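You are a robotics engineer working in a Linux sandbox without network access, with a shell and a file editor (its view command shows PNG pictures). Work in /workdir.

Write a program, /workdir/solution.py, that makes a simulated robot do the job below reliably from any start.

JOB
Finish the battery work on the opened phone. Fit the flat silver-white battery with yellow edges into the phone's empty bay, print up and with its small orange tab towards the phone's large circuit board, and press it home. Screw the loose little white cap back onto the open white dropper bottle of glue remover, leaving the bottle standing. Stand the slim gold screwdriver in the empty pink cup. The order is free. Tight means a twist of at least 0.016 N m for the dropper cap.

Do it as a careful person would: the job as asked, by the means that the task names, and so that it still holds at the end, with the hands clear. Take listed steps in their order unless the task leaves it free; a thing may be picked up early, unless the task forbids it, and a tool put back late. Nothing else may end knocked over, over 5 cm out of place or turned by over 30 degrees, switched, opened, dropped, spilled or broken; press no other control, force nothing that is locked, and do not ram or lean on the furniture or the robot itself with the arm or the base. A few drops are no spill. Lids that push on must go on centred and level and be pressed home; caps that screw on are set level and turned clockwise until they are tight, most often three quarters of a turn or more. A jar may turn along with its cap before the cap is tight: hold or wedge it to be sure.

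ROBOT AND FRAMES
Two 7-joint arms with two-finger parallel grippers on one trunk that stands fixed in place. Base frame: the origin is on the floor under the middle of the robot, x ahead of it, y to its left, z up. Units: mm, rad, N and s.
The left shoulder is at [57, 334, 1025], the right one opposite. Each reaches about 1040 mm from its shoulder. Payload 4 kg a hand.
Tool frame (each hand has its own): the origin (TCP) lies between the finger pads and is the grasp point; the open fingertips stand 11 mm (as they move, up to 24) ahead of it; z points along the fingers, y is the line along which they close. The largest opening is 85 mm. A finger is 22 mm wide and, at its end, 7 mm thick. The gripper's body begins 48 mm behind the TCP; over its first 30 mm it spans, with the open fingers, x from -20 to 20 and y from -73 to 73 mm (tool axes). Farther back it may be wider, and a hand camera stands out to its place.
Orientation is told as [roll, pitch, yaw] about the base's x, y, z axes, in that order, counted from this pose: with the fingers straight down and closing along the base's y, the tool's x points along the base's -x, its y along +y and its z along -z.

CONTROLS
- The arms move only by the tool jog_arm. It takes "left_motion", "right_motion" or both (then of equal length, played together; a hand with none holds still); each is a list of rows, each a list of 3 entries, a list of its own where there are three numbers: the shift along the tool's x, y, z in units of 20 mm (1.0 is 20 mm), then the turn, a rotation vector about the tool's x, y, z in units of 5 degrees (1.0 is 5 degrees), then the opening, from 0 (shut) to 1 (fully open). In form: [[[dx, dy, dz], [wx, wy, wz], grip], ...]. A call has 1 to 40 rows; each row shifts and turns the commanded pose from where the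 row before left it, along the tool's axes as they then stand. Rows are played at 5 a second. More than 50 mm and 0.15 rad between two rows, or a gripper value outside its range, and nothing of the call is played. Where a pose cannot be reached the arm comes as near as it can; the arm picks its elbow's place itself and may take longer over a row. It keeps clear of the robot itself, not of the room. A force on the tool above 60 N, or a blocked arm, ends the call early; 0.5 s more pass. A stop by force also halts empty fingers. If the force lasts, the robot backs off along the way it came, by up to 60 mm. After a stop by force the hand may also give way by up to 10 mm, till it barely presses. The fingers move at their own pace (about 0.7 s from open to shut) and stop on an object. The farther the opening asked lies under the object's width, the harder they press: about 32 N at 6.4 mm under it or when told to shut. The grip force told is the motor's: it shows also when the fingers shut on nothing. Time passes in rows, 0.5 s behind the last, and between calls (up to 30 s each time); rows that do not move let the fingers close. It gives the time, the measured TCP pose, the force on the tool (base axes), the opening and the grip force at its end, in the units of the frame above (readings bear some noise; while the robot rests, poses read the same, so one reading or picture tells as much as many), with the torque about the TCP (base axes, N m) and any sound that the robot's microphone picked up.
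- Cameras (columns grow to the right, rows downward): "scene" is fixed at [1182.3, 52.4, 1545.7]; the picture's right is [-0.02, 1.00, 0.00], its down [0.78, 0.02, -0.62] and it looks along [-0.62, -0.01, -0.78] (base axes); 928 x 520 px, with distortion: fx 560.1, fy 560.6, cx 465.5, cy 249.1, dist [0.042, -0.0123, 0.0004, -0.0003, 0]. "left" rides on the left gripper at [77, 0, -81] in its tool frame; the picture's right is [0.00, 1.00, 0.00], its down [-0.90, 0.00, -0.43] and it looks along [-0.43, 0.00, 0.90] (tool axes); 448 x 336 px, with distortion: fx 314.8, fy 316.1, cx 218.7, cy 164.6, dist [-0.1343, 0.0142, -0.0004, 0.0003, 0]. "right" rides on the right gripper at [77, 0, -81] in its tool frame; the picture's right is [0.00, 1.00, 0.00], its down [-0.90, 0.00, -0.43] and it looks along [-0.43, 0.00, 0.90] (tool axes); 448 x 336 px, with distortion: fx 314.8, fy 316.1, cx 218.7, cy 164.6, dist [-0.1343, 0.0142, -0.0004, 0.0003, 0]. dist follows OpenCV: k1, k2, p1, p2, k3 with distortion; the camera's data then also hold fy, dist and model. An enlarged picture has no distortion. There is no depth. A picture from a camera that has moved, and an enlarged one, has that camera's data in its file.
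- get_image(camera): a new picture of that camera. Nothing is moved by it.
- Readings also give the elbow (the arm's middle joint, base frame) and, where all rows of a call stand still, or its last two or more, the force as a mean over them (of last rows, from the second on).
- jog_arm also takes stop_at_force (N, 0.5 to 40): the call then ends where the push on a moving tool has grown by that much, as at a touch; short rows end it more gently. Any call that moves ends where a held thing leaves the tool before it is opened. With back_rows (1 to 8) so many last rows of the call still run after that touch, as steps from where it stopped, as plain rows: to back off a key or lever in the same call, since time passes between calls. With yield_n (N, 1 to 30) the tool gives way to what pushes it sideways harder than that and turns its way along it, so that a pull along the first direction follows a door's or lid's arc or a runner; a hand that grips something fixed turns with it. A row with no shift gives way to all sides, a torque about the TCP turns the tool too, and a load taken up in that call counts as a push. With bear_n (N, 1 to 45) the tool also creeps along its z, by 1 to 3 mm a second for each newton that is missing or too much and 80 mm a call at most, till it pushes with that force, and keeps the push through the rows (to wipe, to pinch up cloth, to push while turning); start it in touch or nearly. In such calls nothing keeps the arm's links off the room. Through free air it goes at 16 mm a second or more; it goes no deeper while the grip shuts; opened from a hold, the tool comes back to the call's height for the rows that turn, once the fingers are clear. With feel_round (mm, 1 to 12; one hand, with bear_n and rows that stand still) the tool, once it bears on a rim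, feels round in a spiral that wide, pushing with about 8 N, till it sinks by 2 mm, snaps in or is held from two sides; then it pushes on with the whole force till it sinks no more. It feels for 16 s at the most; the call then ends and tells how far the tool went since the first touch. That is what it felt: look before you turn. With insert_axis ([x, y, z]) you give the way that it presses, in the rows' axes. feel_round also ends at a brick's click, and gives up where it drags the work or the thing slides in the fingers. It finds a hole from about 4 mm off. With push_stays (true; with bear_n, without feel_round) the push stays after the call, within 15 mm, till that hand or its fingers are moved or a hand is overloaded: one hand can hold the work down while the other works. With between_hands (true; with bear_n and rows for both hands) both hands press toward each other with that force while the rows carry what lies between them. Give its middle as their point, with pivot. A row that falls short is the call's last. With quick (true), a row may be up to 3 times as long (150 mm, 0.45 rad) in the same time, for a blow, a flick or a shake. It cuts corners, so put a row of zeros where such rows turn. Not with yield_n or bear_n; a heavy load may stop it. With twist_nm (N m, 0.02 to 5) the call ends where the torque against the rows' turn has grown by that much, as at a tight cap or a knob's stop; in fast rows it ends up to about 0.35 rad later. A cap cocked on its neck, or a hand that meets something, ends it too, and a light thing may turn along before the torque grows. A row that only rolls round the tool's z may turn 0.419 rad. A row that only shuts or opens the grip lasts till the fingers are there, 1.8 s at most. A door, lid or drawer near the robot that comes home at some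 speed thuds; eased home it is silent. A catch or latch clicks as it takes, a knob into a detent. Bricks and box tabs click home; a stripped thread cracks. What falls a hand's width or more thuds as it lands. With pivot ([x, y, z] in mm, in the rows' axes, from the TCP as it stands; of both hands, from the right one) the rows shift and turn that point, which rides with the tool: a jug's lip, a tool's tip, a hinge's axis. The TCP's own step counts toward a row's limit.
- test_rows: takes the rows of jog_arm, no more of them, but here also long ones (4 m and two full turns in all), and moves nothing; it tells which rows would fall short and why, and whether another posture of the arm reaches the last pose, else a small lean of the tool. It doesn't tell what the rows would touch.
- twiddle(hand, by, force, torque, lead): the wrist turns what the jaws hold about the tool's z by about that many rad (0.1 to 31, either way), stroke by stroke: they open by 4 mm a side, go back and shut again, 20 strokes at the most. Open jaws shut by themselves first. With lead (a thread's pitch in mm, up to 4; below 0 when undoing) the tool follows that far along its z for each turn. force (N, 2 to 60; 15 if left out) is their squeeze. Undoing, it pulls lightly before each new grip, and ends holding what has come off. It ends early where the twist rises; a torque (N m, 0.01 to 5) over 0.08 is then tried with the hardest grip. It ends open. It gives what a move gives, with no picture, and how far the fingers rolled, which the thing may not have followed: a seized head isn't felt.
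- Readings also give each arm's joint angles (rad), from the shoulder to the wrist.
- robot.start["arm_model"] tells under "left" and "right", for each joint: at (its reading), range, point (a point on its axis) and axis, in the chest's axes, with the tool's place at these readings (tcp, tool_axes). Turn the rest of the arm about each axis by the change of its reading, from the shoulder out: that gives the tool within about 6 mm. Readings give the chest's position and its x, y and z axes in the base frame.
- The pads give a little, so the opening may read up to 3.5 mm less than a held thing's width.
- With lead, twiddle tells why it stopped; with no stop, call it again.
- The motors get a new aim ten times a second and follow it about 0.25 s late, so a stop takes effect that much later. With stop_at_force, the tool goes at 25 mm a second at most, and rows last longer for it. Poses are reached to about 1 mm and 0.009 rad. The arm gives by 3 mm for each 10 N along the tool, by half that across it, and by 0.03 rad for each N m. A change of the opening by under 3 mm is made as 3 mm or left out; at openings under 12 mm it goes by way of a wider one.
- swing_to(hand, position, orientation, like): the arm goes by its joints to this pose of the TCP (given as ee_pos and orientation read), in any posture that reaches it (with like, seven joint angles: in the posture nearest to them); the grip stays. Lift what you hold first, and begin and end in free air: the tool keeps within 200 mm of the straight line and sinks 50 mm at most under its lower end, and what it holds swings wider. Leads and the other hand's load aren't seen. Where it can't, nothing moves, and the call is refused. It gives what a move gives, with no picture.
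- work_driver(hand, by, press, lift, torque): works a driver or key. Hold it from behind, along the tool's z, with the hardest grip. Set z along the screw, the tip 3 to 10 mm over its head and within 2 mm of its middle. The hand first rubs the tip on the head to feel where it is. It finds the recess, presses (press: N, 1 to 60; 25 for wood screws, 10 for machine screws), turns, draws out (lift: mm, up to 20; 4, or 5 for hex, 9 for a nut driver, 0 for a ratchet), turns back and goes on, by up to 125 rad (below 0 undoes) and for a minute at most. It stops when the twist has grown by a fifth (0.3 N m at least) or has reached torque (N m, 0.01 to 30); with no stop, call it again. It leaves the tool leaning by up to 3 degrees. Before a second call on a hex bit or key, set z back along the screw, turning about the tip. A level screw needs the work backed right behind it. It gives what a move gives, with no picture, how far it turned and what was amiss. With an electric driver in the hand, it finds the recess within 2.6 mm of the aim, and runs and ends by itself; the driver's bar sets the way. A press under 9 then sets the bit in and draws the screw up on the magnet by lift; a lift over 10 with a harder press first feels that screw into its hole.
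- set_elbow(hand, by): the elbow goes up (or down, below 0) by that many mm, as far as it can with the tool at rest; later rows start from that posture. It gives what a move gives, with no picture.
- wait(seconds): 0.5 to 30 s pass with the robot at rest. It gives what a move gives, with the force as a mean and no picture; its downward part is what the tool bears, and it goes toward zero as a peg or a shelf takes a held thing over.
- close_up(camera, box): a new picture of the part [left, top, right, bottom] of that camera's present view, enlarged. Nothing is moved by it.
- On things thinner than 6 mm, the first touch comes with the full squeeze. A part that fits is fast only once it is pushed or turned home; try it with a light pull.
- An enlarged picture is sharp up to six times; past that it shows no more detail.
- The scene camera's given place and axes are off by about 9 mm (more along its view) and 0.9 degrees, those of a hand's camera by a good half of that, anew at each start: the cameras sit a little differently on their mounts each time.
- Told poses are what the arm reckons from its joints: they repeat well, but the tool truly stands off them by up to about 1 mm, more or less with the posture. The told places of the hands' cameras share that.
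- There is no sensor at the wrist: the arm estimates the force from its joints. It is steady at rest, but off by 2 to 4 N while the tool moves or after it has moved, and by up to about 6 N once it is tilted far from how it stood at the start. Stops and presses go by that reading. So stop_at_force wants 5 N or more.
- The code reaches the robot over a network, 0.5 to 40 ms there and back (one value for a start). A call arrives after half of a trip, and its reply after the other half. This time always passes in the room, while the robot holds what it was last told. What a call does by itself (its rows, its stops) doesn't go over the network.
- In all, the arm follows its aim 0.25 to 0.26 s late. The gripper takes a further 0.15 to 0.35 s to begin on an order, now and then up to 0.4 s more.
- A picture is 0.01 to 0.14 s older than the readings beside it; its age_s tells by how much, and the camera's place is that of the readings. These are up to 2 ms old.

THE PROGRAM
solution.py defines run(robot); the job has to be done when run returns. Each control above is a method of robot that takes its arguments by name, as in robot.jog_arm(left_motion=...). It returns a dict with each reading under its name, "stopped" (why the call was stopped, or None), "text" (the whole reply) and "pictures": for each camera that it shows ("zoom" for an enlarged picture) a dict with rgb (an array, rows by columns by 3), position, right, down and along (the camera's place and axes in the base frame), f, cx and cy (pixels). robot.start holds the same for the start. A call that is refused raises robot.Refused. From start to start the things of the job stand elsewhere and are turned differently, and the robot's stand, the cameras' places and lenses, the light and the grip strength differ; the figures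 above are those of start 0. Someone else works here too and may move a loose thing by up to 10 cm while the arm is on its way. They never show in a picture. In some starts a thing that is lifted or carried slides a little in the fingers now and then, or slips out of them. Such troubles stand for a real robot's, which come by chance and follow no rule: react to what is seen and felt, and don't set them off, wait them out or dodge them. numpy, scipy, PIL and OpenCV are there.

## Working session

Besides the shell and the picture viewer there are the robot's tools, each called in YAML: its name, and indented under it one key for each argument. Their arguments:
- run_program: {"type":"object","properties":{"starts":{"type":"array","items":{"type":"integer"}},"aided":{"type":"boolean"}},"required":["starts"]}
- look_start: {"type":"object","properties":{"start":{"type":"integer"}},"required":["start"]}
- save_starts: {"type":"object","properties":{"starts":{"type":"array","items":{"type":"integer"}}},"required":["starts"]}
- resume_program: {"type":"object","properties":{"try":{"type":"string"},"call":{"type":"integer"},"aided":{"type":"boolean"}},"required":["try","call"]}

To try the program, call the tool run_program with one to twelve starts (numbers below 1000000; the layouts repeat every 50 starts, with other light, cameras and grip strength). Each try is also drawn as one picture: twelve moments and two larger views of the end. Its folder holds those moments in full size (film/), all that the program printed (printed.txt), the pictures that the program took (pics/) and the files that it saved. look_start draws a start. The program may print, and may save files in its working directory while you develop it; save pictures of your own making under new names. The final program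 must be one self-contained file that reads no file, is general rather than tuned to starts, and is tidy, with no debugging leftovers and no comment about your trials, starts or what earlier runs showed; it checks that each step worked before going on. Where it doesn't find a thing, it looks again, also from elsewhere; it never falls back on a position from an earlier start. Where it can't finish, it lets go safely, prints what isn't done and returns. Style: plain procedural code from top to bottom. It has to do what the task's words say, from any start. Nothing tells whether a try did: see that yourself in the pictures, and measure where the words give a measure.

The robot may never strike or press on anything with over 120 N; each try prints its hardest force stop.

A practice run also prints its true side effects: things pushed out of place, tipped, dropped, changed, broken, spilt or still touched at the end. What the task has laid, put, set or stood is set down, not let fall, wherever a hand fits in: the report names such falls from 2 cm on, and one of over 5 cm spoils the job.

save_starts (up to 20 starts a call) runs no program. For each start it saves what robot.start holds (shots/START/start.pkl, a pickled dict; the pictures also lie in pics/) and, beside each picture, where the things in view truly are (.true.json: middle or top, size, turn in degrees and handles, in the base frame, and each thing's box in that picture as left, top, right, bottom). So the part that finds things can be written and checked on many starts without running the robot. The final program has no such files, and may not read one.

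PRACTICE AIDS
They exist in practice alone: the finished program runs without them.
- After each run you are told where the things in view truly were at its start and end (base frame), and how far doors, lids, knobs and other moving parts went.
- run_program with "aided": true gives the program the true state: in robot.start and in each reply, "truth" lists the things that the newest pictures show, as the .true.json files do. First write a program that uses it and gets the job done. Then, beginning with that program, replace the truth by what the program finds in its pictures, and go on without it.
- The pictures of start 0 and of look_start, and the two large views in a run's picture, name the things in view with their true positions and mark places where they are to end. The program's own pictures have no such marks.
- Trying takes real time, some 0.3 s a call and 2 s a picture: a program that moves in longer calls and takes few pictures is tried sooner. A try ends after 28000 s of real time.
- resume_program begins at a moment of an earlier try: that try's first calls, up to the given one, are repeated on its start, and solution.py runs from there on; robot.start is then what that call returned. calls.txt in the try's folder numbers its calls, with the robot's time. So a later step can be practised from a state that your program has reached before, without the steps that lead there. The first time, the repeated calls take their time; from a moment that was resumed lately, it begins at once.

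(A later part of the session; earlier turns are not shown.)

```bash
cd /workdir && cat src/d_models.py src/e_kinds.py src/f_mount.py
```

```text
# ---------------------------------------------------------------- what the things look like
# A thing is told by its edges. Each row of an edge table holds a point, the edge's direction, a way across
# the edge, and whether that way is sure to lead to the brighter side (1) or may lead to either (0).

def lightness(rgb):
    return np.log(rgb.mean(2) + 150)


def warmth(rgb):
    return np.log((rgb[..., :2].mean(2) + 25) / (rgb[..., 2] + 25))


def blueness(rgb):
    return np.log((rgb[..., 2] + 25) / (rgb[..., 0] + 25))


def pinkness(rgb):
    return np.log((rgb[..., 0] + 25) / (rgb[..., 1] + 25))


def edge_rows(points, directions, across, sure):
    points = np.asarray(points, float).reshape(-1, 3)
    return np.c_[points, np.broadcast_to(directions, points.shape), np.broadcast_to(across, points.shape),
                 np.broadcast_to(sure, len(points))]


def patch_edges(x0, x1, y0, y1, z, bright, spacing):
    """The outline of a level rectangle that is brighter (1) or darker (-1) than what lies around it."""
    corners = np.array([(x0, y0, z), (x1, y0, z), (x1, y1, z), (x0, y1, z)], float)
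    sides = []
    for a, b in zip(corners, np.roll(corners, -1, axis=0)):
        count = max(2, round(norm(b - a) / spacing))
        shares = 0.05 + 0.9 * (np.arange(count) + 0.5) / count
        sides.append(edge_rows(a + np.outer(shares, b - a), unit(b - a), bright * np.cross(UP, unit(b - a)), 1))
    return np.vstack(sides)


def spun(pair, angles):
    """A (radius, height) pair turned about the z axis."""
    return np.stack(np.broadcast_arrays(pair[0] * np.cos(angles), pair[0] * np.sin(angles), pair[1]), -1)


def hole_edges(middle, radius, spacing):
    """The outline of a level disc that is darker than what lies around it."""
    angles = np.linspace(0, 2 * np.pi, int(2 * np.pi * radius / spacing), endpoint=False)
    return edge_rows(middle + spun((radius, 0), angles), spun((1, 0), angles + np.pi / 2), spun((1, 0), angles), 1)


def turned_edges(profile, eye, up, spacing, shaded):
    """The edges that a solid of revolution shows to the eye.

    A shaded solid is plain white: faces are the brighter the more they look up, and its outline may be darker or
    brighter than what is behind it. Any other solid stands out by its colour and shows its outline alone.
    """
    profile = np.array([(0, profile[0][1]), *profile, (0, profile[-1][1])], float)
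    runs = np.diff(profile, axis=0)
    lengths = np.linalg.norm(runs, axis=1)
    normals = runs[:, ::-1] * [1, -1] / lengths[:, None]
    rows = []
    for k in range(1, len(runs)):
        angles = np.linspace(0, 2 * np.pi, max(8, int(2 * np.pi * profile[k, 0] / spacing)), endpoint=False)
        points, rounds = spun(profile[k], angles), spun((1, 0), angles + np.pi / 2)
        lower, upper = spun(normals[k - 1], angles), spun(normals[k], angles)
        shows = [((eye - points) * normal).sum(1) > 0 for normal in (lower, upper)]
        rows.append(edge_rows(points, rounds, -(lower + upper), not shaded)[shows[0] != shows[1]])
        if shaded:
            step = (upper - lower) @ up
            onward = spun(runs[k] / lengths[k], angles) * np.sign(step)[:, None]
            rows.append(edge_rows(points, rounds, onward, 1)[shows[0] & shows[1] & (np.abs(step) > 0.2)])
    for start, run, length, normal in zip(profile, runs, lengths, normals):
        count = round(length / spacing)
        for radius, height in (start + run * (i + 0.5) / count for i in range(count if abs(normal[0]) > 0.1 else 0)):
            cosine = (normal[0] * radius - normal[1] * (eye[2] - height)) / (normal[0] * norm(eye[:2]) + 1e-9)
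            if abs(cosine) < 1:
                angles = math.atan2(eye[1], eye[0]) + math.acos(cosine) * np.array([-1, 1])
                rows.append(edge_rows(spun((radius, height), angles), spun(run / length, angles), -spun(normal, angles), not shaded))
    rows = np.vstack(rows)
    ways = (eye - rows[:, :3]) / np.linalg.norm(eye - rows[:, :3], axis=1, keepdims=True)
    path = rows[:, None, :3] + ways[:, None] * np.arange(1.0, 60.0)[:, None]
    radii = np.interp(path[..., 2], profile[1:-1, 1], profile[1:-1, 0], left=0, right=0)
    return rows[~(np.linalg.norm(path[..., :2], axis=-1) < radii - 0.15).any(1)]


# ---------------------------------------------------------------- finding edges in pictures

def edges_in_picture(view, edges, p, R):
    """Where the edges lie in the picture, and the unit steps that lead across them there."""
    points = edges[:, :3] @ R.T + p
    pixels = project(view, points)
    along = project(view, points + 0.1 * edges[:, 3:6] @ R.T) - pixels
    across = along[:, ::-1] * [-1, 1] / (np.linalg.norm(along, axis=1, keepdims=True) + 1e-9)
    towards = project(view, points + 0.1 * edges[:, 6:9] @ R.T) - pixels
    return pixels, across * np.where((towards * across).sum(1, keepdims=True) < 0, -1, 1)


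def edges_of(kind, view, p, R, spacing):
    return kind["edges"](R.T @ (view["position"] - p), R[2], spacing)


def edge_fields(view, kind, blur):
    """At each pixel the direction in which the image brightens, and that direction's double angle."""
    image = cv2.GaussianBlur(kind["channel"](view["rgb"]), (0, 0), blur)
    gx, gy = (cv2.Sobel(image, cv2.CV_32F, dx, 1 - dx) / 8 * blur * 2.5 for dx in (1, 0))
    power = gx * gx + gy * gy + kind["contrast"] ** 2
    fields = np.dstack([gx / np.sqrt(power), gy / np.sqrt(power), (gx * gx - gy * gy) / power, 2 * gx * gy / power])
    return fields * cv2.erode(view["free"], np.ones((5, 5), np.uint8))[..., None]


def field_weights(edges, across):
    (nx, ny), sure = across.T, edges[:, 9]
    return np.float32([sure * nx, sure * ny, (1 - sure) * (nx * nx - ny * ny), (1 - sure) * 2 * nx * ny]).T


def agreement(view, kind, p, R):
    """How well the picture shows the thing at this pose: 1 at best, about 0 for anything else.

    Edges out of sight count against it, unless the kind allows for that share of them to be hidden.
    """
    edges = edges_of(kind, view, p, R, kind["spacing"] / 3)
    pixels, across = edges_in_picture(view, edges, p, R)
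    fields = edge_fields(view, kind, max(1.2, 0.25 * kind["grain"] * pixels_per_mm(view, p)))
    total = (sample(fields, pixels[None])[0] * field_weights(edges, across)).sum()
    return total / max(in_sight(view, pixels[None]).sum(), (1 - kind.get("hidden", 0.0)) * len(edges))


def scan(view, kind, middle, half, turns, count=1):
    """Slides the thing's edges over a level square, in each of the turns; gives the best (score, place, turn)s."""
    step = kind["grain"]
    fields = edge_fields(view, kind, max(0.8, 0.6 * step * pixels_per_mm(view, middle)))
    grid = plan_grid(middle, half, step)
    to_pixels = view["lens"] @ view["axes"].T
    scores = np.zeros((len(turns), *grid.shape[:2]), np.float32)
    for score, R in zip(scores, turns):
        edges = edges_of(kind, view, middle, R, kind["spacing"])
        for point, weights in zip(edges[:, :3], field_weights(edges, edges_in_picture(view, edges, middle, R)[1])):
            warp = to_pixels @ np.column_stack([(0, step, 0), (step, 0, 0), grid[0, 0] + R @ point - view["position"]])
            score += cv2.warpPerspective(fields, warp, score.shape, flags=cv2.INTER_NEAREST | cv2.WARP_INVERSE_MAP) @ weights
        score /= len(edges)
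    found = []
    for _ in range(count):
        k, i, j = np.unravel_index(scores.argmax(), scores.shape)
        found.append((scores[k, i, j], grid[i, j], turns[k]))
        alike = [n for n, R in enumerate(turns) if angle_between(R, turns[k]) < 30]
        scores[alike, max(0, i - 5):i + 6, max(0, j - 5):j + 6] = -1
    return found


def nearest_edges(view, image, kind, p, R, reach):
    """Looks across each of the thing's edges for the step in the image; gives the points, their pixels and ways across."""
    edges = edges_of(kind, view, p, R, kind["spacing"] / 3)
    pixels, across = edges_in_picture(view, edges, p, R)
    span = reach * pixels_per_mm(view, p) + 2
    offsets = np.arange(-span, span + 0.01, 0.5)
    line = pixels[:, None] + offsets[:, None] * across[:, None]
    values = sample(image, line)
    steps, offsets = values[:, 8:] - values[:, :-8], offsets[4:-4]
    steps = np.where(edges[:, 9:] > 0, steps, np.abs(steps))
    peak = (steps * (1 - 0.5 * (offsets / offsets[0]) ** 2)).argmax(1)
    height = steps[np.arange(len(peak)), peak]
    weights = np.clip(steps - 0.6 * height[:, None], 0, None) * (np.abs(np.arange(len(offsets)) - peak[:, None]) < 7)
    found_at = pixels + across * ((weights * offsets).sum(1) / (weights.sum(1) + 1e-9))[:, None]
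    found = in_sight(view, line).all(1) & (height > kind["contrast"])
    return edges[found, :3], found_at[found], across[found]


def fit(views, kind, p, R, slack, reach):
    """Fits the thing's pose to its edges in the views.

    slack tells how far each of three shifts (mm, base axes) and three turns (degrees, the thing's axes) may be
    off. Gives the pose and how well the views agree with it.
    """
    images = [cv2.GaussianBlur(kind["channel"](view["rgb"]), (0, 0), 1.0) for view in views]
    slack, x = np.array(slack, float), np.zeros(6)

    def posed(x):
        return p + x[:3], R @ rot(np.radians(x[3:]))

    def gaps(x):
        place, turn = posed(x)
        return np.concatenate([((project(view, points @ turn.T + place) - pixels) * across).sum(1) / pixels_per_mm(view, p)
                               for view, (points, pixels, across) in zip(views, found)])

    fine = max(0.6, 1.5 / pixels_per_mm(views[0], p))
    for reach in np.geomspace(max(reach, fine), fine, 4):
        found = [nearest_edges(view, image, kind, *posed(x), reach) for view, image in zip(views, images)]
        for _ in range(3):
            weights = 1 / (1 + (gaps(x) / (0.2 + reach / 4)) ** 2)
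            x = bettered(lambda x: np.r_[gaps(x) * weights / 0.3, x / slack], x, slack)
    return *posed(x), np.mean([agreement(view, kind, *posed(x)) for view in views])


# ---------------------------------------------------------------- the things of the job
# Frames: the mat's is on its top face, the phone's in the middle of the bay's floor with x towards the main board,
# the battery's in the middle of its label with x towards the tab. The turned things have z along their axis, from
# their foot, or from the middle of its skirt for the fallen cap; the screwdriver's runs from its middle towards the tip.

MAT_HALF, MAT_THICKNESS = np.array([96.0, 163.0]), 3.0
BATTERY_WIDTH, BATTERY_THICKNESS = 62.5, 4.2
CAP = [(6.6, 0), (6.6, 9), (2.75, 9), (1.1, 21)]
BOTTLE = [(11.4, 0), (11.4, 28), (5.5, 34), (5.5, 38)]
CUP = [(20.5, 0), (25.6, 61)]
DRIVER_HANDLE = [(6.0, -53), (5.4, -50), (4.0, -47.5), (4.8, -44), (4.8, -19), (4.0, -8), (4.8, 10), (4.7, 20), (3.7, 29), (1.7, 36.5)]
DRIVER_TIP = 53.0


def finger_edges(eye, up, spacing):
    """The pale strips on the camera's side of the fully open fingers, in the tool frame."""
    along = np.outer(np.arange(-24.5, 6, spacing / 2), UP)
    across = np.outer(np.linspace(45.3, 48.6, 6), [0, 1, 0])
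    return np.vstack([rows for side in (-1, 1) for rows in (
        edge_rows(along + [11, side * 44.3, 0], UP, [0, side, 0], 1), edge_rows(along + [11, side * 49.6, 0], UP, [0, -side, 0], 1),
        edge_rows(side * across + [11, 0, -26.2], [0, 1, 0], UP, 1), edge_rows(side * across + [11, 0, 8.5], [0, 1, 0], UP, 0))])


def mat_edges(eye, up, spacing):
    return patch_edges(-MAT_HALF[0], MAT_HALF[0], -MAT_HALF[1], MAT_HALF[1], -0.5, 1, spacing)


def board_edges(eye, up, spacing):
    """The small board, and the shields, chips and lens of the main board."""
    return np.vstack([patch_edges(-64.4, -50.5, -24, 24, 1.2, -1, spacing), patch_edges(52.9, 73.3, -25.2, -6.3, 2.8, 1, spacing),
                      patch_edges(54.2, 78.6, -3.4, 6.6, 3.3, 1, spacing), patch_edges(61.2, 69.2, -2.6, 4.3, 3.3, -1, spacing / 2),
                      patch_edges(79.2, 87, -19.5, -11.6, 2.8, -1, spacing / 2), hole_edges((82.3, 21.7, 3.3), 2.9, spacing / 2.2)])


def phone_edges(eye, up, spacing):
    return np.vstack([patch_edges(-43.7, 43.7, -7.9, 7.9, 0, -1, spacing), board_edges(eye, up, spacing)])


def battery_edges(eye, up, spacing):
    return np.vstack([patch_edges(39.0, 41.5, -30.5, 30.5, 0, 1, spacing), patch_edges(-41.5, -38.5, -30.5, 30.5, 0, 1, spacing),
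                      patch_edges(45, 53.5, 15.5, 22.5, -1.5, 1, spacing)])


def cap_edges(eye, up, spacing):
    return turned_edges(CAP, eye, up, spacing, True)


def fallen_cap_edges(eye, up, spacing):
    return turned_edges(np.subtract(CAP, (0, 4.5)), eye, up, spacing, True)


def bottle_edges(eye, up, spacing):
    return turned_edges(BOTTLE, eye, up, spacing, True)


def closed_bottle_edges(eye, up, spacing):
    return turned_edges([*BOTTLE, *np.add(CAP, (0, 38.5))], eye, up, spacing, True)


def shoulder_edges(eye, up, spacing):
    """The edges of the bottle that tell its height when it wears the cap."""
    edges = bottle_edges(eye, up, spacing)
    return edges[(edges[:, 2] > 2) & (edges[:, 2] < np.where(edges[:, 9] > 0, 30, 27))]


def cup_edges(eye, up, spacing):
    return np.vstack([turned_edges(CUP, eye, up, spacing, False), hole_edges(CUP[-1][1] * UP, 23.0, spacing)])


def driver_edges(eye, up, spacing):
    return turned_edges(DRIVER_HANDLE, eye, up, spacing, False)


UPRIGHT = [np.eye(3)]
LYING_FLAT = [yawed(heading) for heading in range(0, 360, 5)]
ON_ITS_SIDE = [turn @ rot([0, math.pi / 2, 0]) for turn in LYING_FLAT]

# contrast is the least step that counts as an edge, grain the step of a search, spacing that of the edge points and
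# sure the least agreement that is believed. size and centre frame a close picture, tile is the width searched in
# one picture. At rest a thing has one of its turns and its origin is `rest` over the bench, give or take slack (see fit).
KINDS = {
    "fingers": dict(edges=finger_edges, channel=lightness, contrast=0.03, grain=1.0, spacing=8.0),
    "mat": dict(edges=mat_edges, channel=blueness, contrast=0.15, grain=3.0, spacing=30.0, hidden=0.6),
    "phone": dict(edges=phone_edges, channel=lightness, contrast=0.06, grain=2.5, spacing=10.0, sure=0.72,
                  size=170, centre=0, tile=210, turns=LYING_FLAT, rest=6.5, slack=(5, 5, 3, 0.5, 5, 5)),
    "battery": dict(edges=battery_edges, channel=warmth, contrast=0.12, grain=2.0, spacing=9.0, sure=0.75,
                    size=115, centre=0, tile=105, turns=LYING_FLAT, rest=BATTERY_THICKNESS, slack=(5, 5, 8, 8, 8, 5)),
    "cap": dict(edges=cap_edges, channel=lightness, contrast=0.015, grain=0.8, spacing=2.5, sure=0.55,
                size=32, centre=10, tile=105, turns=UPRIGHT, rest=0.0, slack=(3, 3, 0.05, 0.1, 0.1, 0.1)),
    "fallen cap": dict(edges=fallen_cap_edges, channel=lightness, contrast=0.015, grain=0.8, spacing=2.5, sure=0.45,
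                       size=40, centre=0, tile=105, turns=ON_ITS_SIDE[::3], rest=6.6, slack=(3, 3, 0.3, 8, 0.5, 0.1)),
    "bottle": dict(edges=bottle_edges, channel=lightness, contrast=0.015, grain=1.0, spacing=3.0, sure=0.41,
                   size=52, centre=21, tile=105, turns=UPRIGHT, rest=0.0, slack=(3, 3, 0.05, 0.1, 0.1, 0.1)),
    "closed bottle": dict(edges=closed_bottle_edges, channel=lightness, contrast=0.015, grain=1.0, spacing=3.0, sure=0.45,
                          size=70, centre=30, tile=105, turns=UPRIGHT, rest=0.0, slack=(3, 3, 0.05, 0.1, 0.1, 0.1)),
    "cup": dict(edges=cup_edges, channel=pinkness, contrast=0.07, grain=2.0, spacing=9.0, sure=0.6,
                size=100, centre=32, tile=210, turns=UPRIGHT, rest=0.0, slack=(5, 5, 0.1, 0.1, 0.1, 0.1)),
    "driver": dict(edges=driver_edges, channel=warmth, contrast=0.2, grain=2.0, spacing=6.0, sure=0.75,
                   size=120, centre=0, tile=210, turns=ON_ITS_SIDE, rest=4.8, slack=(5, 5, 0.3, 5, 0.5, 0.1)),
}

# ---------------------------------------------------------------- the hand camera's true place

def matched_spots(views, middle):
    """Rays to spots of the bench that show in several views, and which views show each spot."""
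    pixels = [project(view, plan_grid(middle, 170, 0.6)).astype(np.float32) for view in views]
    plans = [sample(view["rgb"].mean(2), uv) for view, uv in zip(views, pixels)]
    usable = [cv2.erode(in_sight(view, uv).astype(np.uint8), np.ones((25, 25), np.uint8)) for view, uv in zip(views, pixels)]
    patch, reach = 11, 30
    edge = patch + reach
    corners = cv2.goodFeaturesToTrack(plans[0][edge:-edge, edge:-edge], 150, 0.02, 10, blockSize=7,
                                      mask=usable[0][edge:-edge, edge:-edge])[:, 0].astype(int) + edge
    rays = np.tile(UP, (len(corners), len(views), 1))
    seen = np.zeros((len(corners), len(views)))
    for k, (x, y) in enumerate(corners):
        template = plans[0][y - patch:y + patch + 1, x - patch:x + patch + 1]
        for i, view in enumerate(views):
            match = cv2.matchTemplate(plans[i][y - edge:y + edge + 1, x - edge:x + edge + 1], template, cv2.TM_CCOEFF_NORMED)
            _, best, _, (a, b) = cv2.minMaxLoc(match)
            if best < 0.85 or min(a, b) == 0 or max(a, b) == 2 * reach or not usable[i][y + b - reach, x + a - reach]:
                continue
            fine = [(low - high) / (2 * (low + high - 2 * best) - 1e-9) if i else 0.0
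                    for low, high in (match[b, [a - 1, a + 1]], match[[b - 1, b + 1], a])]
            spot = np.array([[[x + a - reach + fine[0], y + b - reach + fine[1]]]])
            rays[k, i], seen[k, i] = camera_rays(view, sample(pixels[i], spot))[0], 1.0
    return rays[seen.sum(1) >= 3], seen[seen.sum(1) >= 3]


def fingers_as_seen(views):
    """Where the open fingers' TCP shows in the camera's axes, or None if they can't be made out."""
    camera = ARMS["camera"]
    views = [dict(camera, rgb=view["rgb"]) for view in views]
    _, p, R = max((scan(views[0], KINDS["fingers"], z * UP, 18, [np.eye(3)])[0] for z in range(-15, 16, 2)),
                  key=lambda found: found[0])
    p, _, score = fit(views, KINDS["fingers"], p, R, [5, 5, 5, 1, 1, 1], 2.5)
    return (p - camera["position"]) @ camera["axes"] if score > 0.4 else None


def fit_mount(views, middle):
    """Finds how the hand camera truly sits on its mount, so that its views of the bench and of the fingers agree."""
    rays, seen = matched_spots(views, middle)
    fingers = fingers_as_seen(views)
    axes, places = (np.array([view[key] for view in views]) for key in ("axes", "position"))

    def misses(x, weights):
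        wobble = x[6:].reshape(-1, 6)
        eyes = places + axes @ x[3:6] + wobble[:, 3:]
        directions = np.einsum("nij,knj->kni", axes @ rot(wobble[:, :3]) @ rot(x[:3]), rays)
        across = np.eye(3) - directions[..., None] * directions[..., None, :]
        weighted = across * weights[..., None, None]
        spots = np.linalg.solve(weighted.sum(1) + 1e-9 * np.eye(3), np.einsum("knij,nj->ki", weighted, eyes)[..., None])
        sights = spots[:, None, :, 0] - eyes
        return np.einsum("knij,knj->kni", across, sights) / np.linalg.norm(sights, axis=-1, keepdims=True) * views[0]["lens"][0, 0]

    def errors(x):
        camera = remounted(ARMS["camera"], x[:6])
        off_fingers = np.zeros(3) if fingers is None else camera["position"] + camera["axes"] @ fingers
        return np.r_[(misses(x, weights) * np.sqrt(weights)[..., None]).ravel() / 0.3, off_fingers / 0.15, x / slack]

    slack = np.r_[[0.01] * 3, [4.0, 4.0, 8.0], ([0.0007] * 3 + [0.3] * 3) * len(views)]
    x, weights = np.zeros(len(slack)), seen
    for scale in (8, 4, 2, 1, 0.6, 0.5, 0.5):
        x = bettered(errors, x, slack)
        for _ in range(3):
            weights = seen / (1 + (np.linalg.norm(misses(x, weights), axis=-1) / scale) ** 2) ** 2
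    return x[:6]
```

```bash
cd /workdir && cat src/g_bench.py src/h_battery.py
```

```text
# ---------------------------------------------------------------- getting about the bench

BENCH_HEIGHT = 760.0
HEADROOM = 70.0
WORK_AREA = np.array([(-105.0, -200.0), (105.0, 295.0)])
READY = {"left": (np.array([600.0, 200.0, 1000.0]), lean(-10, 25)), "right": (np.array([560.0, -400.0, 1060.0]), lean(10, 25, -70))}

# Equipment crowds the bench around the work area: x and y on the mat, heading, half sizes, height.
EQUIPMENT = [(262, -50, 0, (150, 180), 185), (262, 330, 0, (150, 200), 65), (20, 337, 5, (85, 48), 18),
             (-14, -332, -116, (77, 86), 165), (-84, -362, -110, (100, 25), 177), (-77, -255, 0, (14, 14), 90)]
# The room that a thing takes around and over its origin: half sizes, radius, height.
BULK = {"phone": [((88, 37), 0, 11)], "cap": [((0, 0), 7, 21)], "cup": [((0, 0), 26, 61)],
        "bottle": [((0, 0), 11.5, 32), ((0, 0), 7, 39)]}


def on_mat(x, y, z=0.0):
    p, R = THINGS["mat"]
    return p + R @ [x, y, z]


def floor_at(p):
    """The height of the mat, or of the table where the place is beside the mat."""
    middle, R = THINGS["mat"]
    return middle[2] - MAT_THICKNESS * (np.abs((p - middle) @ R)[:2] > MAT_HALF).any()


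def blocks_of(name):
    p, R = THINGS[name]
    return [(p, heading_of(R[:, 0]), half_sizes, radius, p[2] + height) for half_sizes, radius, height in BULK.get(name, [])]


def obstacles(*but):
    """Blocks for the equipment and for the things as they were last seen."""
    middle, R = THINGS["mat"]
    blocks = [(on_mat(x, y), heading_of(R[:, 0]) + heading, half_sizes, 0, middle[2] + height)
              for x, y, heading, half_sizes, height in EQUIPMENT]
    return blocks + [block for name in THINGS if name not in but for block in blocks_of(name)]


def room_at(poses, opening, blocks):
    points = hand_points(opening)
    return min(clearance(points @ R.T + p, blocks) for p, R in poses)


def roomiest(hand, choices, opening, blocks, enough):
    """Of several lists of poses that are all in reach, the first that leaves enough room, or else the most."""
    best, most = None, 0.0
    for poses in choices:
        room = room_at(poses, opening, blocks) if all(reachable(hand, *pose) for pose in poses) else 0.0
        if room > most:
            best, most = poses, room
        if room >= enough:
            break
    return best


def travel(robot, hand, p, R, step=25.0, about=(0.0, 0.0, 0.0)):
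    """Goes to a pose, in an arch if the straight way would come too near to something."""
    start, blocks = tool_pose(hand), obstacles()
    needed = min(15.0, room_at([start, (p, R)], width(hand), blocks) - 2)
    for rise in (0, 30, 60, 100, 150):
        way = poses_through([start, (start[0] + rise * UP, start[1]), (p + rise * UP, R)], step=step, about=about)
        if room_at(way, width(hand), blocks) > needed:
            break
    if rise:
        follow(robot, hand, way)
        if not move(robot, hand, *way[-1], step):
            return False
    return move(robot, hand, p, R, step, about)


def set_down(robot, hand, p, R):
    """Sets what the hand still holds down on the bench, which it meets with the tool at about this pose."""
    over = at_height(p, max(tool_pose(hand)[0][2], p[2] + 12))
    if holding(hand) and travel(robot, hand, over, R, 12) and move(robot, hand, p + 6 * UP, R, 8):
        feel(robot, hand, -UP, 6)


def back_off(robot, hand):
    """Lets go, lifts the hand clear of the work and opens it."""
    if holding(hand):
        set_fingers(robot, hand, min(width(hand) + 10, FULL_OPENING))
    shift(robot, hand, 55 * UP, 12, 1)
    set_fingers(robot, hand, FULL_OPENING)


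def go_home(robot, hand):
    """Takes the hand to its ready pose, with the arm in the posture that it first had there."""
    p, R = READY[hand]
    options = {"like": ARMS["posture"][hand]} if hand in ARMS["posture"] else {}
    if options:
        travel(robot, hand, p, R)
    orientation = Rotation.from_matrix(R @ FINGERS_DOWN).as_euler("xyz").tolist()
    try:
        keep(robot.swing_to(hand=hand, position=p.tolist(), orientation=orientation, **options))
    except robot.Refused:
        return travel(robot, hand, p, R)
    ARMS["posture"].setdefault(hand, list(ARMS["reading"][hand + "_joint angles"]))
    return True


def face(robot, at, distance, aside=0.0, tilt=45.0, roll=0.0):
    """Points the hand camera at a place; it keeps farther off for room and leans more for reach where it has to."""
    blocks = obstacles() + [(at, 0, (1000, 1000), 0, on_mat(0, 0, HEADROOM - 15)[2])]
    for R in (lean(outward("left", at) + aside, steeper, roll) for steeper in np.arange(tilt, 81, 3)):
        camera = hand_camera(np.zeros(3), R)
        for p in (at - farther * camera["axes"][:, 2] - camera["position"] for farther in distance + np.arange(0, 300, 10)):
            if room_at([(p, R)], width("left"), blocks) > 15:
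                break
        if reachable("left", p, R):
            return travel(robot, "left", p, R) or go_home(robot, "left") and travel(robot, "left", p, R)
    return False


# ---------------------------------------------------------------- finding the things

# Views for finding the camera's true place: x and y on the mat, distance, aside, tilt, roll.
SURVEY = [(-20, 65, 260, 10, 35, 0), (-20, 175, 220, 25, 45, 0), (-30, 95, 190, 0, 25, 45), (-20, -15, 220, -20, 40, 0),
          (-20, 85, 200, 0, 65, 0), (-20, 125, 300, -5, 45, -45), (0, 20, 360, 10, 40, 0)]
# Sides to look at a thing from: aside, tilt.
SIDES = [(0, 52), (-25, 60), (25, 60)]


def mat_in_scene(view):
    """The middle of the largest patch of the mat's blue, or None."""
    red, green, blue = (cv2.GaussianBlur(view["rgb"], (0, 0), 1) + 10).transpose(2, 0, 1)
    mask = (blue > 1.5 * red) & (green > 1.3 * red) & (green > 0.5 * blue) & (green < 0.9 * blue) & (blue > 80)
    mask = cv2.morphologyEx(mask.astype(np.uint8), cv2.MORPH_OPEN, np.ones((3, 3), np.uint8))
    if mask.sum() < 500:
        return None
    _, labels, stats, _ = cv2.connectedComponentsWithStats(cv2.morphologyEx(mask, cv2.MORPH_CLOSE, np.ones((9, 9), np.uint8)))
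    areas = stats[1:, cv2.CC_STAT_AREA]
    rows, columns = np.nonzero(np.isin(labels, 1 + np.flatnonzero(areas > 0.15 * areas.max())) & (mask > 0))
    middle = cv2.minAreaRect(on_plane(view, np.c_[columns, rows], BENCH_HEIGHT)[:, :2].astype(np.float32))[0]
    return at_height(middle, BENCH_HEIGHT)


def survey(robot):
    """Finds the mat, and how the hand camera sits on its mount; False if the mat can't be made out."""
    middle = mat_in_scene(as_view(robot.get_image(camera="scene")["pictures"]["scene"]))
    if middle is None:
        return False
    THINGS["mat"] = middle, np.eye(3)
    p, R = tool_pose("left")
    view = as_view(robot.get_image(camera="left")["pictures"]["left"])
    ARMS["camera"], ARMS["mount"] = dict(view, position=R.T @ (view["position"] - p), axes=R.T @ view["axes"]), np.zeros(6)
    go_home(robot, "right")
    go_home(robot, "left")
    views = []
    for x, y, *stance in SURVEY:
        face(robot, on_mat(x, y), *stance)
        views.append(look(robot))
    ARMS["mount"] = fit_mount(views, on_mat(*SURVEY[0][:2], 5))
    views = [remounted(view, ARMS["mount"]) for view in views]
    _, p, R = scan(views[-1], KINDS["mat"], middle, 60, [yawed(heading) for heading in range(-30, 31, 2)])[0]
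    p, R, score = fit(views, KINDS["mat"], p, R, (10, 10, 10, 0.01, 0.01, 3), 8.0)
    THINGS["mat"] = p, yawed(heading_of(R[:, 0]))
    return score > 0.4


def resting(name, p):
    """The place at the height that a thing has when it rests there, on the bench or on the phone."""
    on_phone = name != "phone" and "phone" in THINGS and gap_to(p[None] - 100 * UP, blocks_of("phone")[0]) < 0
    return at_height(p, (THINGS["phone"][0][2] + 4 if on_phone else floor_at(p)) + KINDS[name]["rest"])


def best_fit(view, kind, p, spread, turns):
    """The pose near a place that agrees best with the view, and that agreement."""
    fits = [fit([view], kind, q, R, kind["slack"], 2 * kind["grain"]) for _, q, R in scan(view, kind, p, spread, turns, 3)]
    return max(fits, key=lambda found: found[2])


def sight(robot, kind, p, turns, spread):
    """Looks closely for a kind of thing near a place; gives its pose, or None if it isn't there."""
    view = look(robot, p + kind["centre"] * turns[0][:, 2], kind["size"] + 2 * spread)
    p, R, score = best_fit(view, kind, p, spread, turns)
    return (p, R) if score > kind["sure"] else None


def still_there(robot, name):
    """Checks from where the camera stands that a thing is about where it was last seen, and notes its pose anew."""
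    pose = sight(robot, dict(KINDS[name], hidden=0.5), THINGS[name][0], [THINGS[name][1]], 5)
    THINGS[name] = pose or THINGS[name]
    return pose is not None


def confirm(robot, name, p):
    """Notes a thing's pose if it shows at the same spot near this place from two sides."""
    kind, poses = KINDS[name], []
    for aside, tilt in SIDES:
        face(robot, p + kind["centre"] * UP, max(200, 1.2 * kind["size"]), aside, tilt)
        pose = sight(robot, kind, resting(name, p), kind["turns"], 12 * kind["grain"])
        for earlier in poses if pose else []:
            if norm(flat(earlier[0] - pose[0])) < 3 and angle_between(earlier[1], pose[1]) < 8:
                THINGS[name] = earlier
                return True
        poses += [pose] if pose else []
        if aside and not poses:
            break
    return False


def tiles(pitch, margin):
    """Places that cover the work area and a margin around it."""
    xs, ys = (np.linspace(low + pitch / 2, high - pitch / 2, math.ceil((high - low) / pitch))
              for low, high in WORK_AREA.T + [-margin, margin])
    return [on_mat(x, y) for x in xs for y in ys]


def locate(robot, name):
    """Finds a thing: where it was last seen or tile by tile over the work area, and then again from other sides."""
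    kind, first = KINDS[name], THINGS.get(name, tool_pose("left"))[0]
    if name in THINGS and confirm(robot, name, first):
        return True
    for (aside, tilt), margin in zip(SIDES, (0, 0, 70)):
        for tile in (resting(name, p) for p in sorted(tiles(kind["tile"], margin), key=lambda p: norm(p - first))):
            face(robot, tile + kind["centre"] * UP, 130 + kind["tile"], aside, tilt)
            view = look(robot, tile + kind["centre"] * UP, kind["tile"] + kind["size"])
            p, _, score = best_fit(view, kind, tile, 0.6 * kind["tile"], kind["turns"])
            if score > 0.8 * kind["sure"] and confirm(robot, name, p):
                return True
    THINGS.pop(name, None)
    return False


# ---------------------------------------------------------------- the battery

SEAT = np.array([-1.45, 0.0, 5.5])
BATTERY_OPENING = 70.0
BOARDS = dict(KINDS["phone"], edges=board_edges, grain=2.0, spacing=8.0)


def seat(lift=0.0):
    """The battery's pose when it is home in the phone, or that much above."""
    p, R = THINGS["phone"]
    return p + R @ (SEAT + lift * UP), R


def seat_offset():
    """How far the battery lies beside its seat, and by how many degrees it is turned against it."""
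    (p, R), (q, Q) = seat(), THINGS["battery"]
    return norm((R.T @ (q - p))[:2]), abs(heading_of(R.T @ Q[:, 0]))


def see_phone(robot, p):
    """Finds the phone near a place by its boards, and in the same picture the battery if that is close by."""
    face(robot, p, 210, 0, 40)
    view = look(robot, p, 200)
    *phone, score = best_fit(view, BOARDS, resting("phone", p), 40, LYING_FLAT)
    if score < 0.65:
        return False
    THINGS["phone"] = tuple(phone)
    *battery, score = best_fit(view, KINDS["battery"], THINGS["battery"][0], 4, [THINGS["battery"][1]])
    if score > KINDS["battery"]["sure"] and seat_offset()[0] < 40:
        THINGS["battery"] = tuple(battery)
    return True


def battery_grip(p, R, tilt, depth, opening):
    """The tool's pose with the finger heels across the middle of a battery, `depth` under its label."""
    turn = R @ lean(0, tilt)
    return p + R @ [1.5, 0, -depth] - turn @ finger_heel(opening), turn


def reach_for_battery(robot, opening, depth):
    """Looks at the battery once more and lowers the fingers until they touch, at about that depth under its label.

    Gives the hand's tilt and the depth of the touch, or None.
    """
    choices = [[battery_grip(*THINGS["battery"], tilt, depth, opening), battery_grip(*seat(), tilt, -50, opening)]
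               for tilt in (36, 33, 30, *range(39, 70, 3))]
    way = roomiest("left", choices, opening, obstacles("phone"), 6)
    if way is None:
        return None
    p, R = THINGS["battery"]
    tilt = slope_of(-R.T @ way[0][1])
    travel(robot, "left", *battery_grip(p + R @ [-15, 0, 0], R, tilt, -55, opening))
    if not still_there(robot, "battery"):
        return None
    p, R = THINGS["battery"]
    ARMS["opening"]["left"] = opening
    if not (move(robot, "left", *battery_grip(p, R, tilt, -30, opening)) and
            settle(robot, "left", *battery_grip(p, R, tilt, depth - 7, opening))):
        return None
    return tilt, depth + feel(robot, "left", -R[:, 2], 7)


def pick_battery(robot):
    """Takes the battery by its long edges; gives its pose in the hand, or None."""
    touch = reach_for_battery(robot, BATTERY_OPENING, BATTERY_THICKNESS)
    if touch is None or touch[1] < 1.5:
        return None
    (p, R), (tilt, depth) = THINGS["battery"], touch
    settle(robot, "left", *battery_grip(p, R, tilt, min(depth - 0.6, 6), BATTERY_WIDTH))
    set_fingers(robot, "left", 52)
    place, _ = in_hand("left", p, R)
    return (place * [1, 0, 1], lean(0, tilt).T) if abs(width("left") - BATTERY_WIDTH) < 3 else None


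def lay_battery(robot, held):
    """Carries the held battery over the bay, lines it up there by sight and lets it down; False if that fails."""
    start, over = tool_pose("left"), carrying_to(*seat(13), held)
    lifted = at_height(start[0], max(over[0][2], start[0][2] + 8)), start[1]
    if not (move(robot, "left", *lifted, 8) and travel(robot, "left", *over, 12) and holding("left")):
        return False
    view = look(robot, seat(8)[0] + 35 * seat()[1][:, 0], 100)
    *phone, phone_score = fit([view], dict(BOARDS, hidden=0.6), *THINGS["phone"], (2, 2, 0.2, 0.1, 0.1, 0.5), 3.0)
    p, R = carried("left", held)
    *battery, battery_score = best_fit(view, dict(KINDS["battery"], hidden=0.6, slack=(3, 1, 0.3, 0.3, 0.5, 0.7)), p, 8, [R])
    if phone_score < 0.55 or battery_score < 0.6:
        return False
    THINGS["phone"], held = tuple(phone), in_hand("left", *battery)
    if not (settle(robot, "left", *carrying_to(*seat(8), held), within=0.3) and holding("left")):
        return False
    feel(robot, "left", -seat()[1][:, 2], 3.5)
    return True


def carry_battery(robot):
    """Moves the battery from where it lies into the bay, or else back."""
    held = pick_battery(robot)
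    if held:
        picked_at = tool_pose("left")
        if not lay_battery(robot, held):
            set_down(robot, "left", *picked_at)
        THINGS["battery"] = carried("left", held)


def slide_battery(robot):
    """Draws a battery that lies askew over the bay into it, with both fingers on its label."""
    touch = reach_for_battery(robot, 42.0, 0.0)
    if touch and touch[1] < 4:
        press = 4 * press_way("left", 0.3)
        shift(robot, "left", press, 4, 1)
        (p, R), (q, Q) = seat(), THINGS["battery"]
        held = in_hand("left", q, Q)
        follow(robot, "left", poses_between(tool_pose("left"), carrying_to(p + 1.5 * unit(p - q), R, held), 1.5, 1.0))
        shift(robot, "left", -press, 4, 1)
        THINGS["battery"] = carried("left", held)


def press_battery(robot):
    """Presses on the battery's middle with the closed fingers, harder and harder until it snaps home."""
    touch = reach_for_battery(robot, 0.0, 0.0)
    way = tool_pose("left")[1].T @ unit(press_way("left", 0.1))
    for force in (10, 16, 22, 28, 34, 40) if touch and touch[1] < 4 else ():
        if not follow(robot, "left", [], 10, bear_n=force, insert_axis=way.tolist(), push_stays=True) or "snap" in ARMS["heard"]:
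            break


def fit_battery(robot):
    """Brings the battery into the bay and presses it home; after each step a new look tells what is left to do."""
    ARMS["heard"], step = "", None
    for _ in range(14):
        if not (locate(robot, "battery") and
                (any(see_phone(robot, THINGS[name][0]) for name in ("phone", "battery") if name in THINGS) or locate(robot, "phone"))):
            return False
        beside, turned = seat_offset()
        if beside < 5 and turned < 5 and "snap" in ARMS["heard"]:
            return True
        if beside < 2.5 and turned < 3 and step is not press_battery:
            step = press_battery
        elif beside < 14 and turned < 20 and step is not slide_battery:
            step = slide_battery
        else:
            step = carry_battery
        step(robot)
        back_off(robot, "left")
    return False
```

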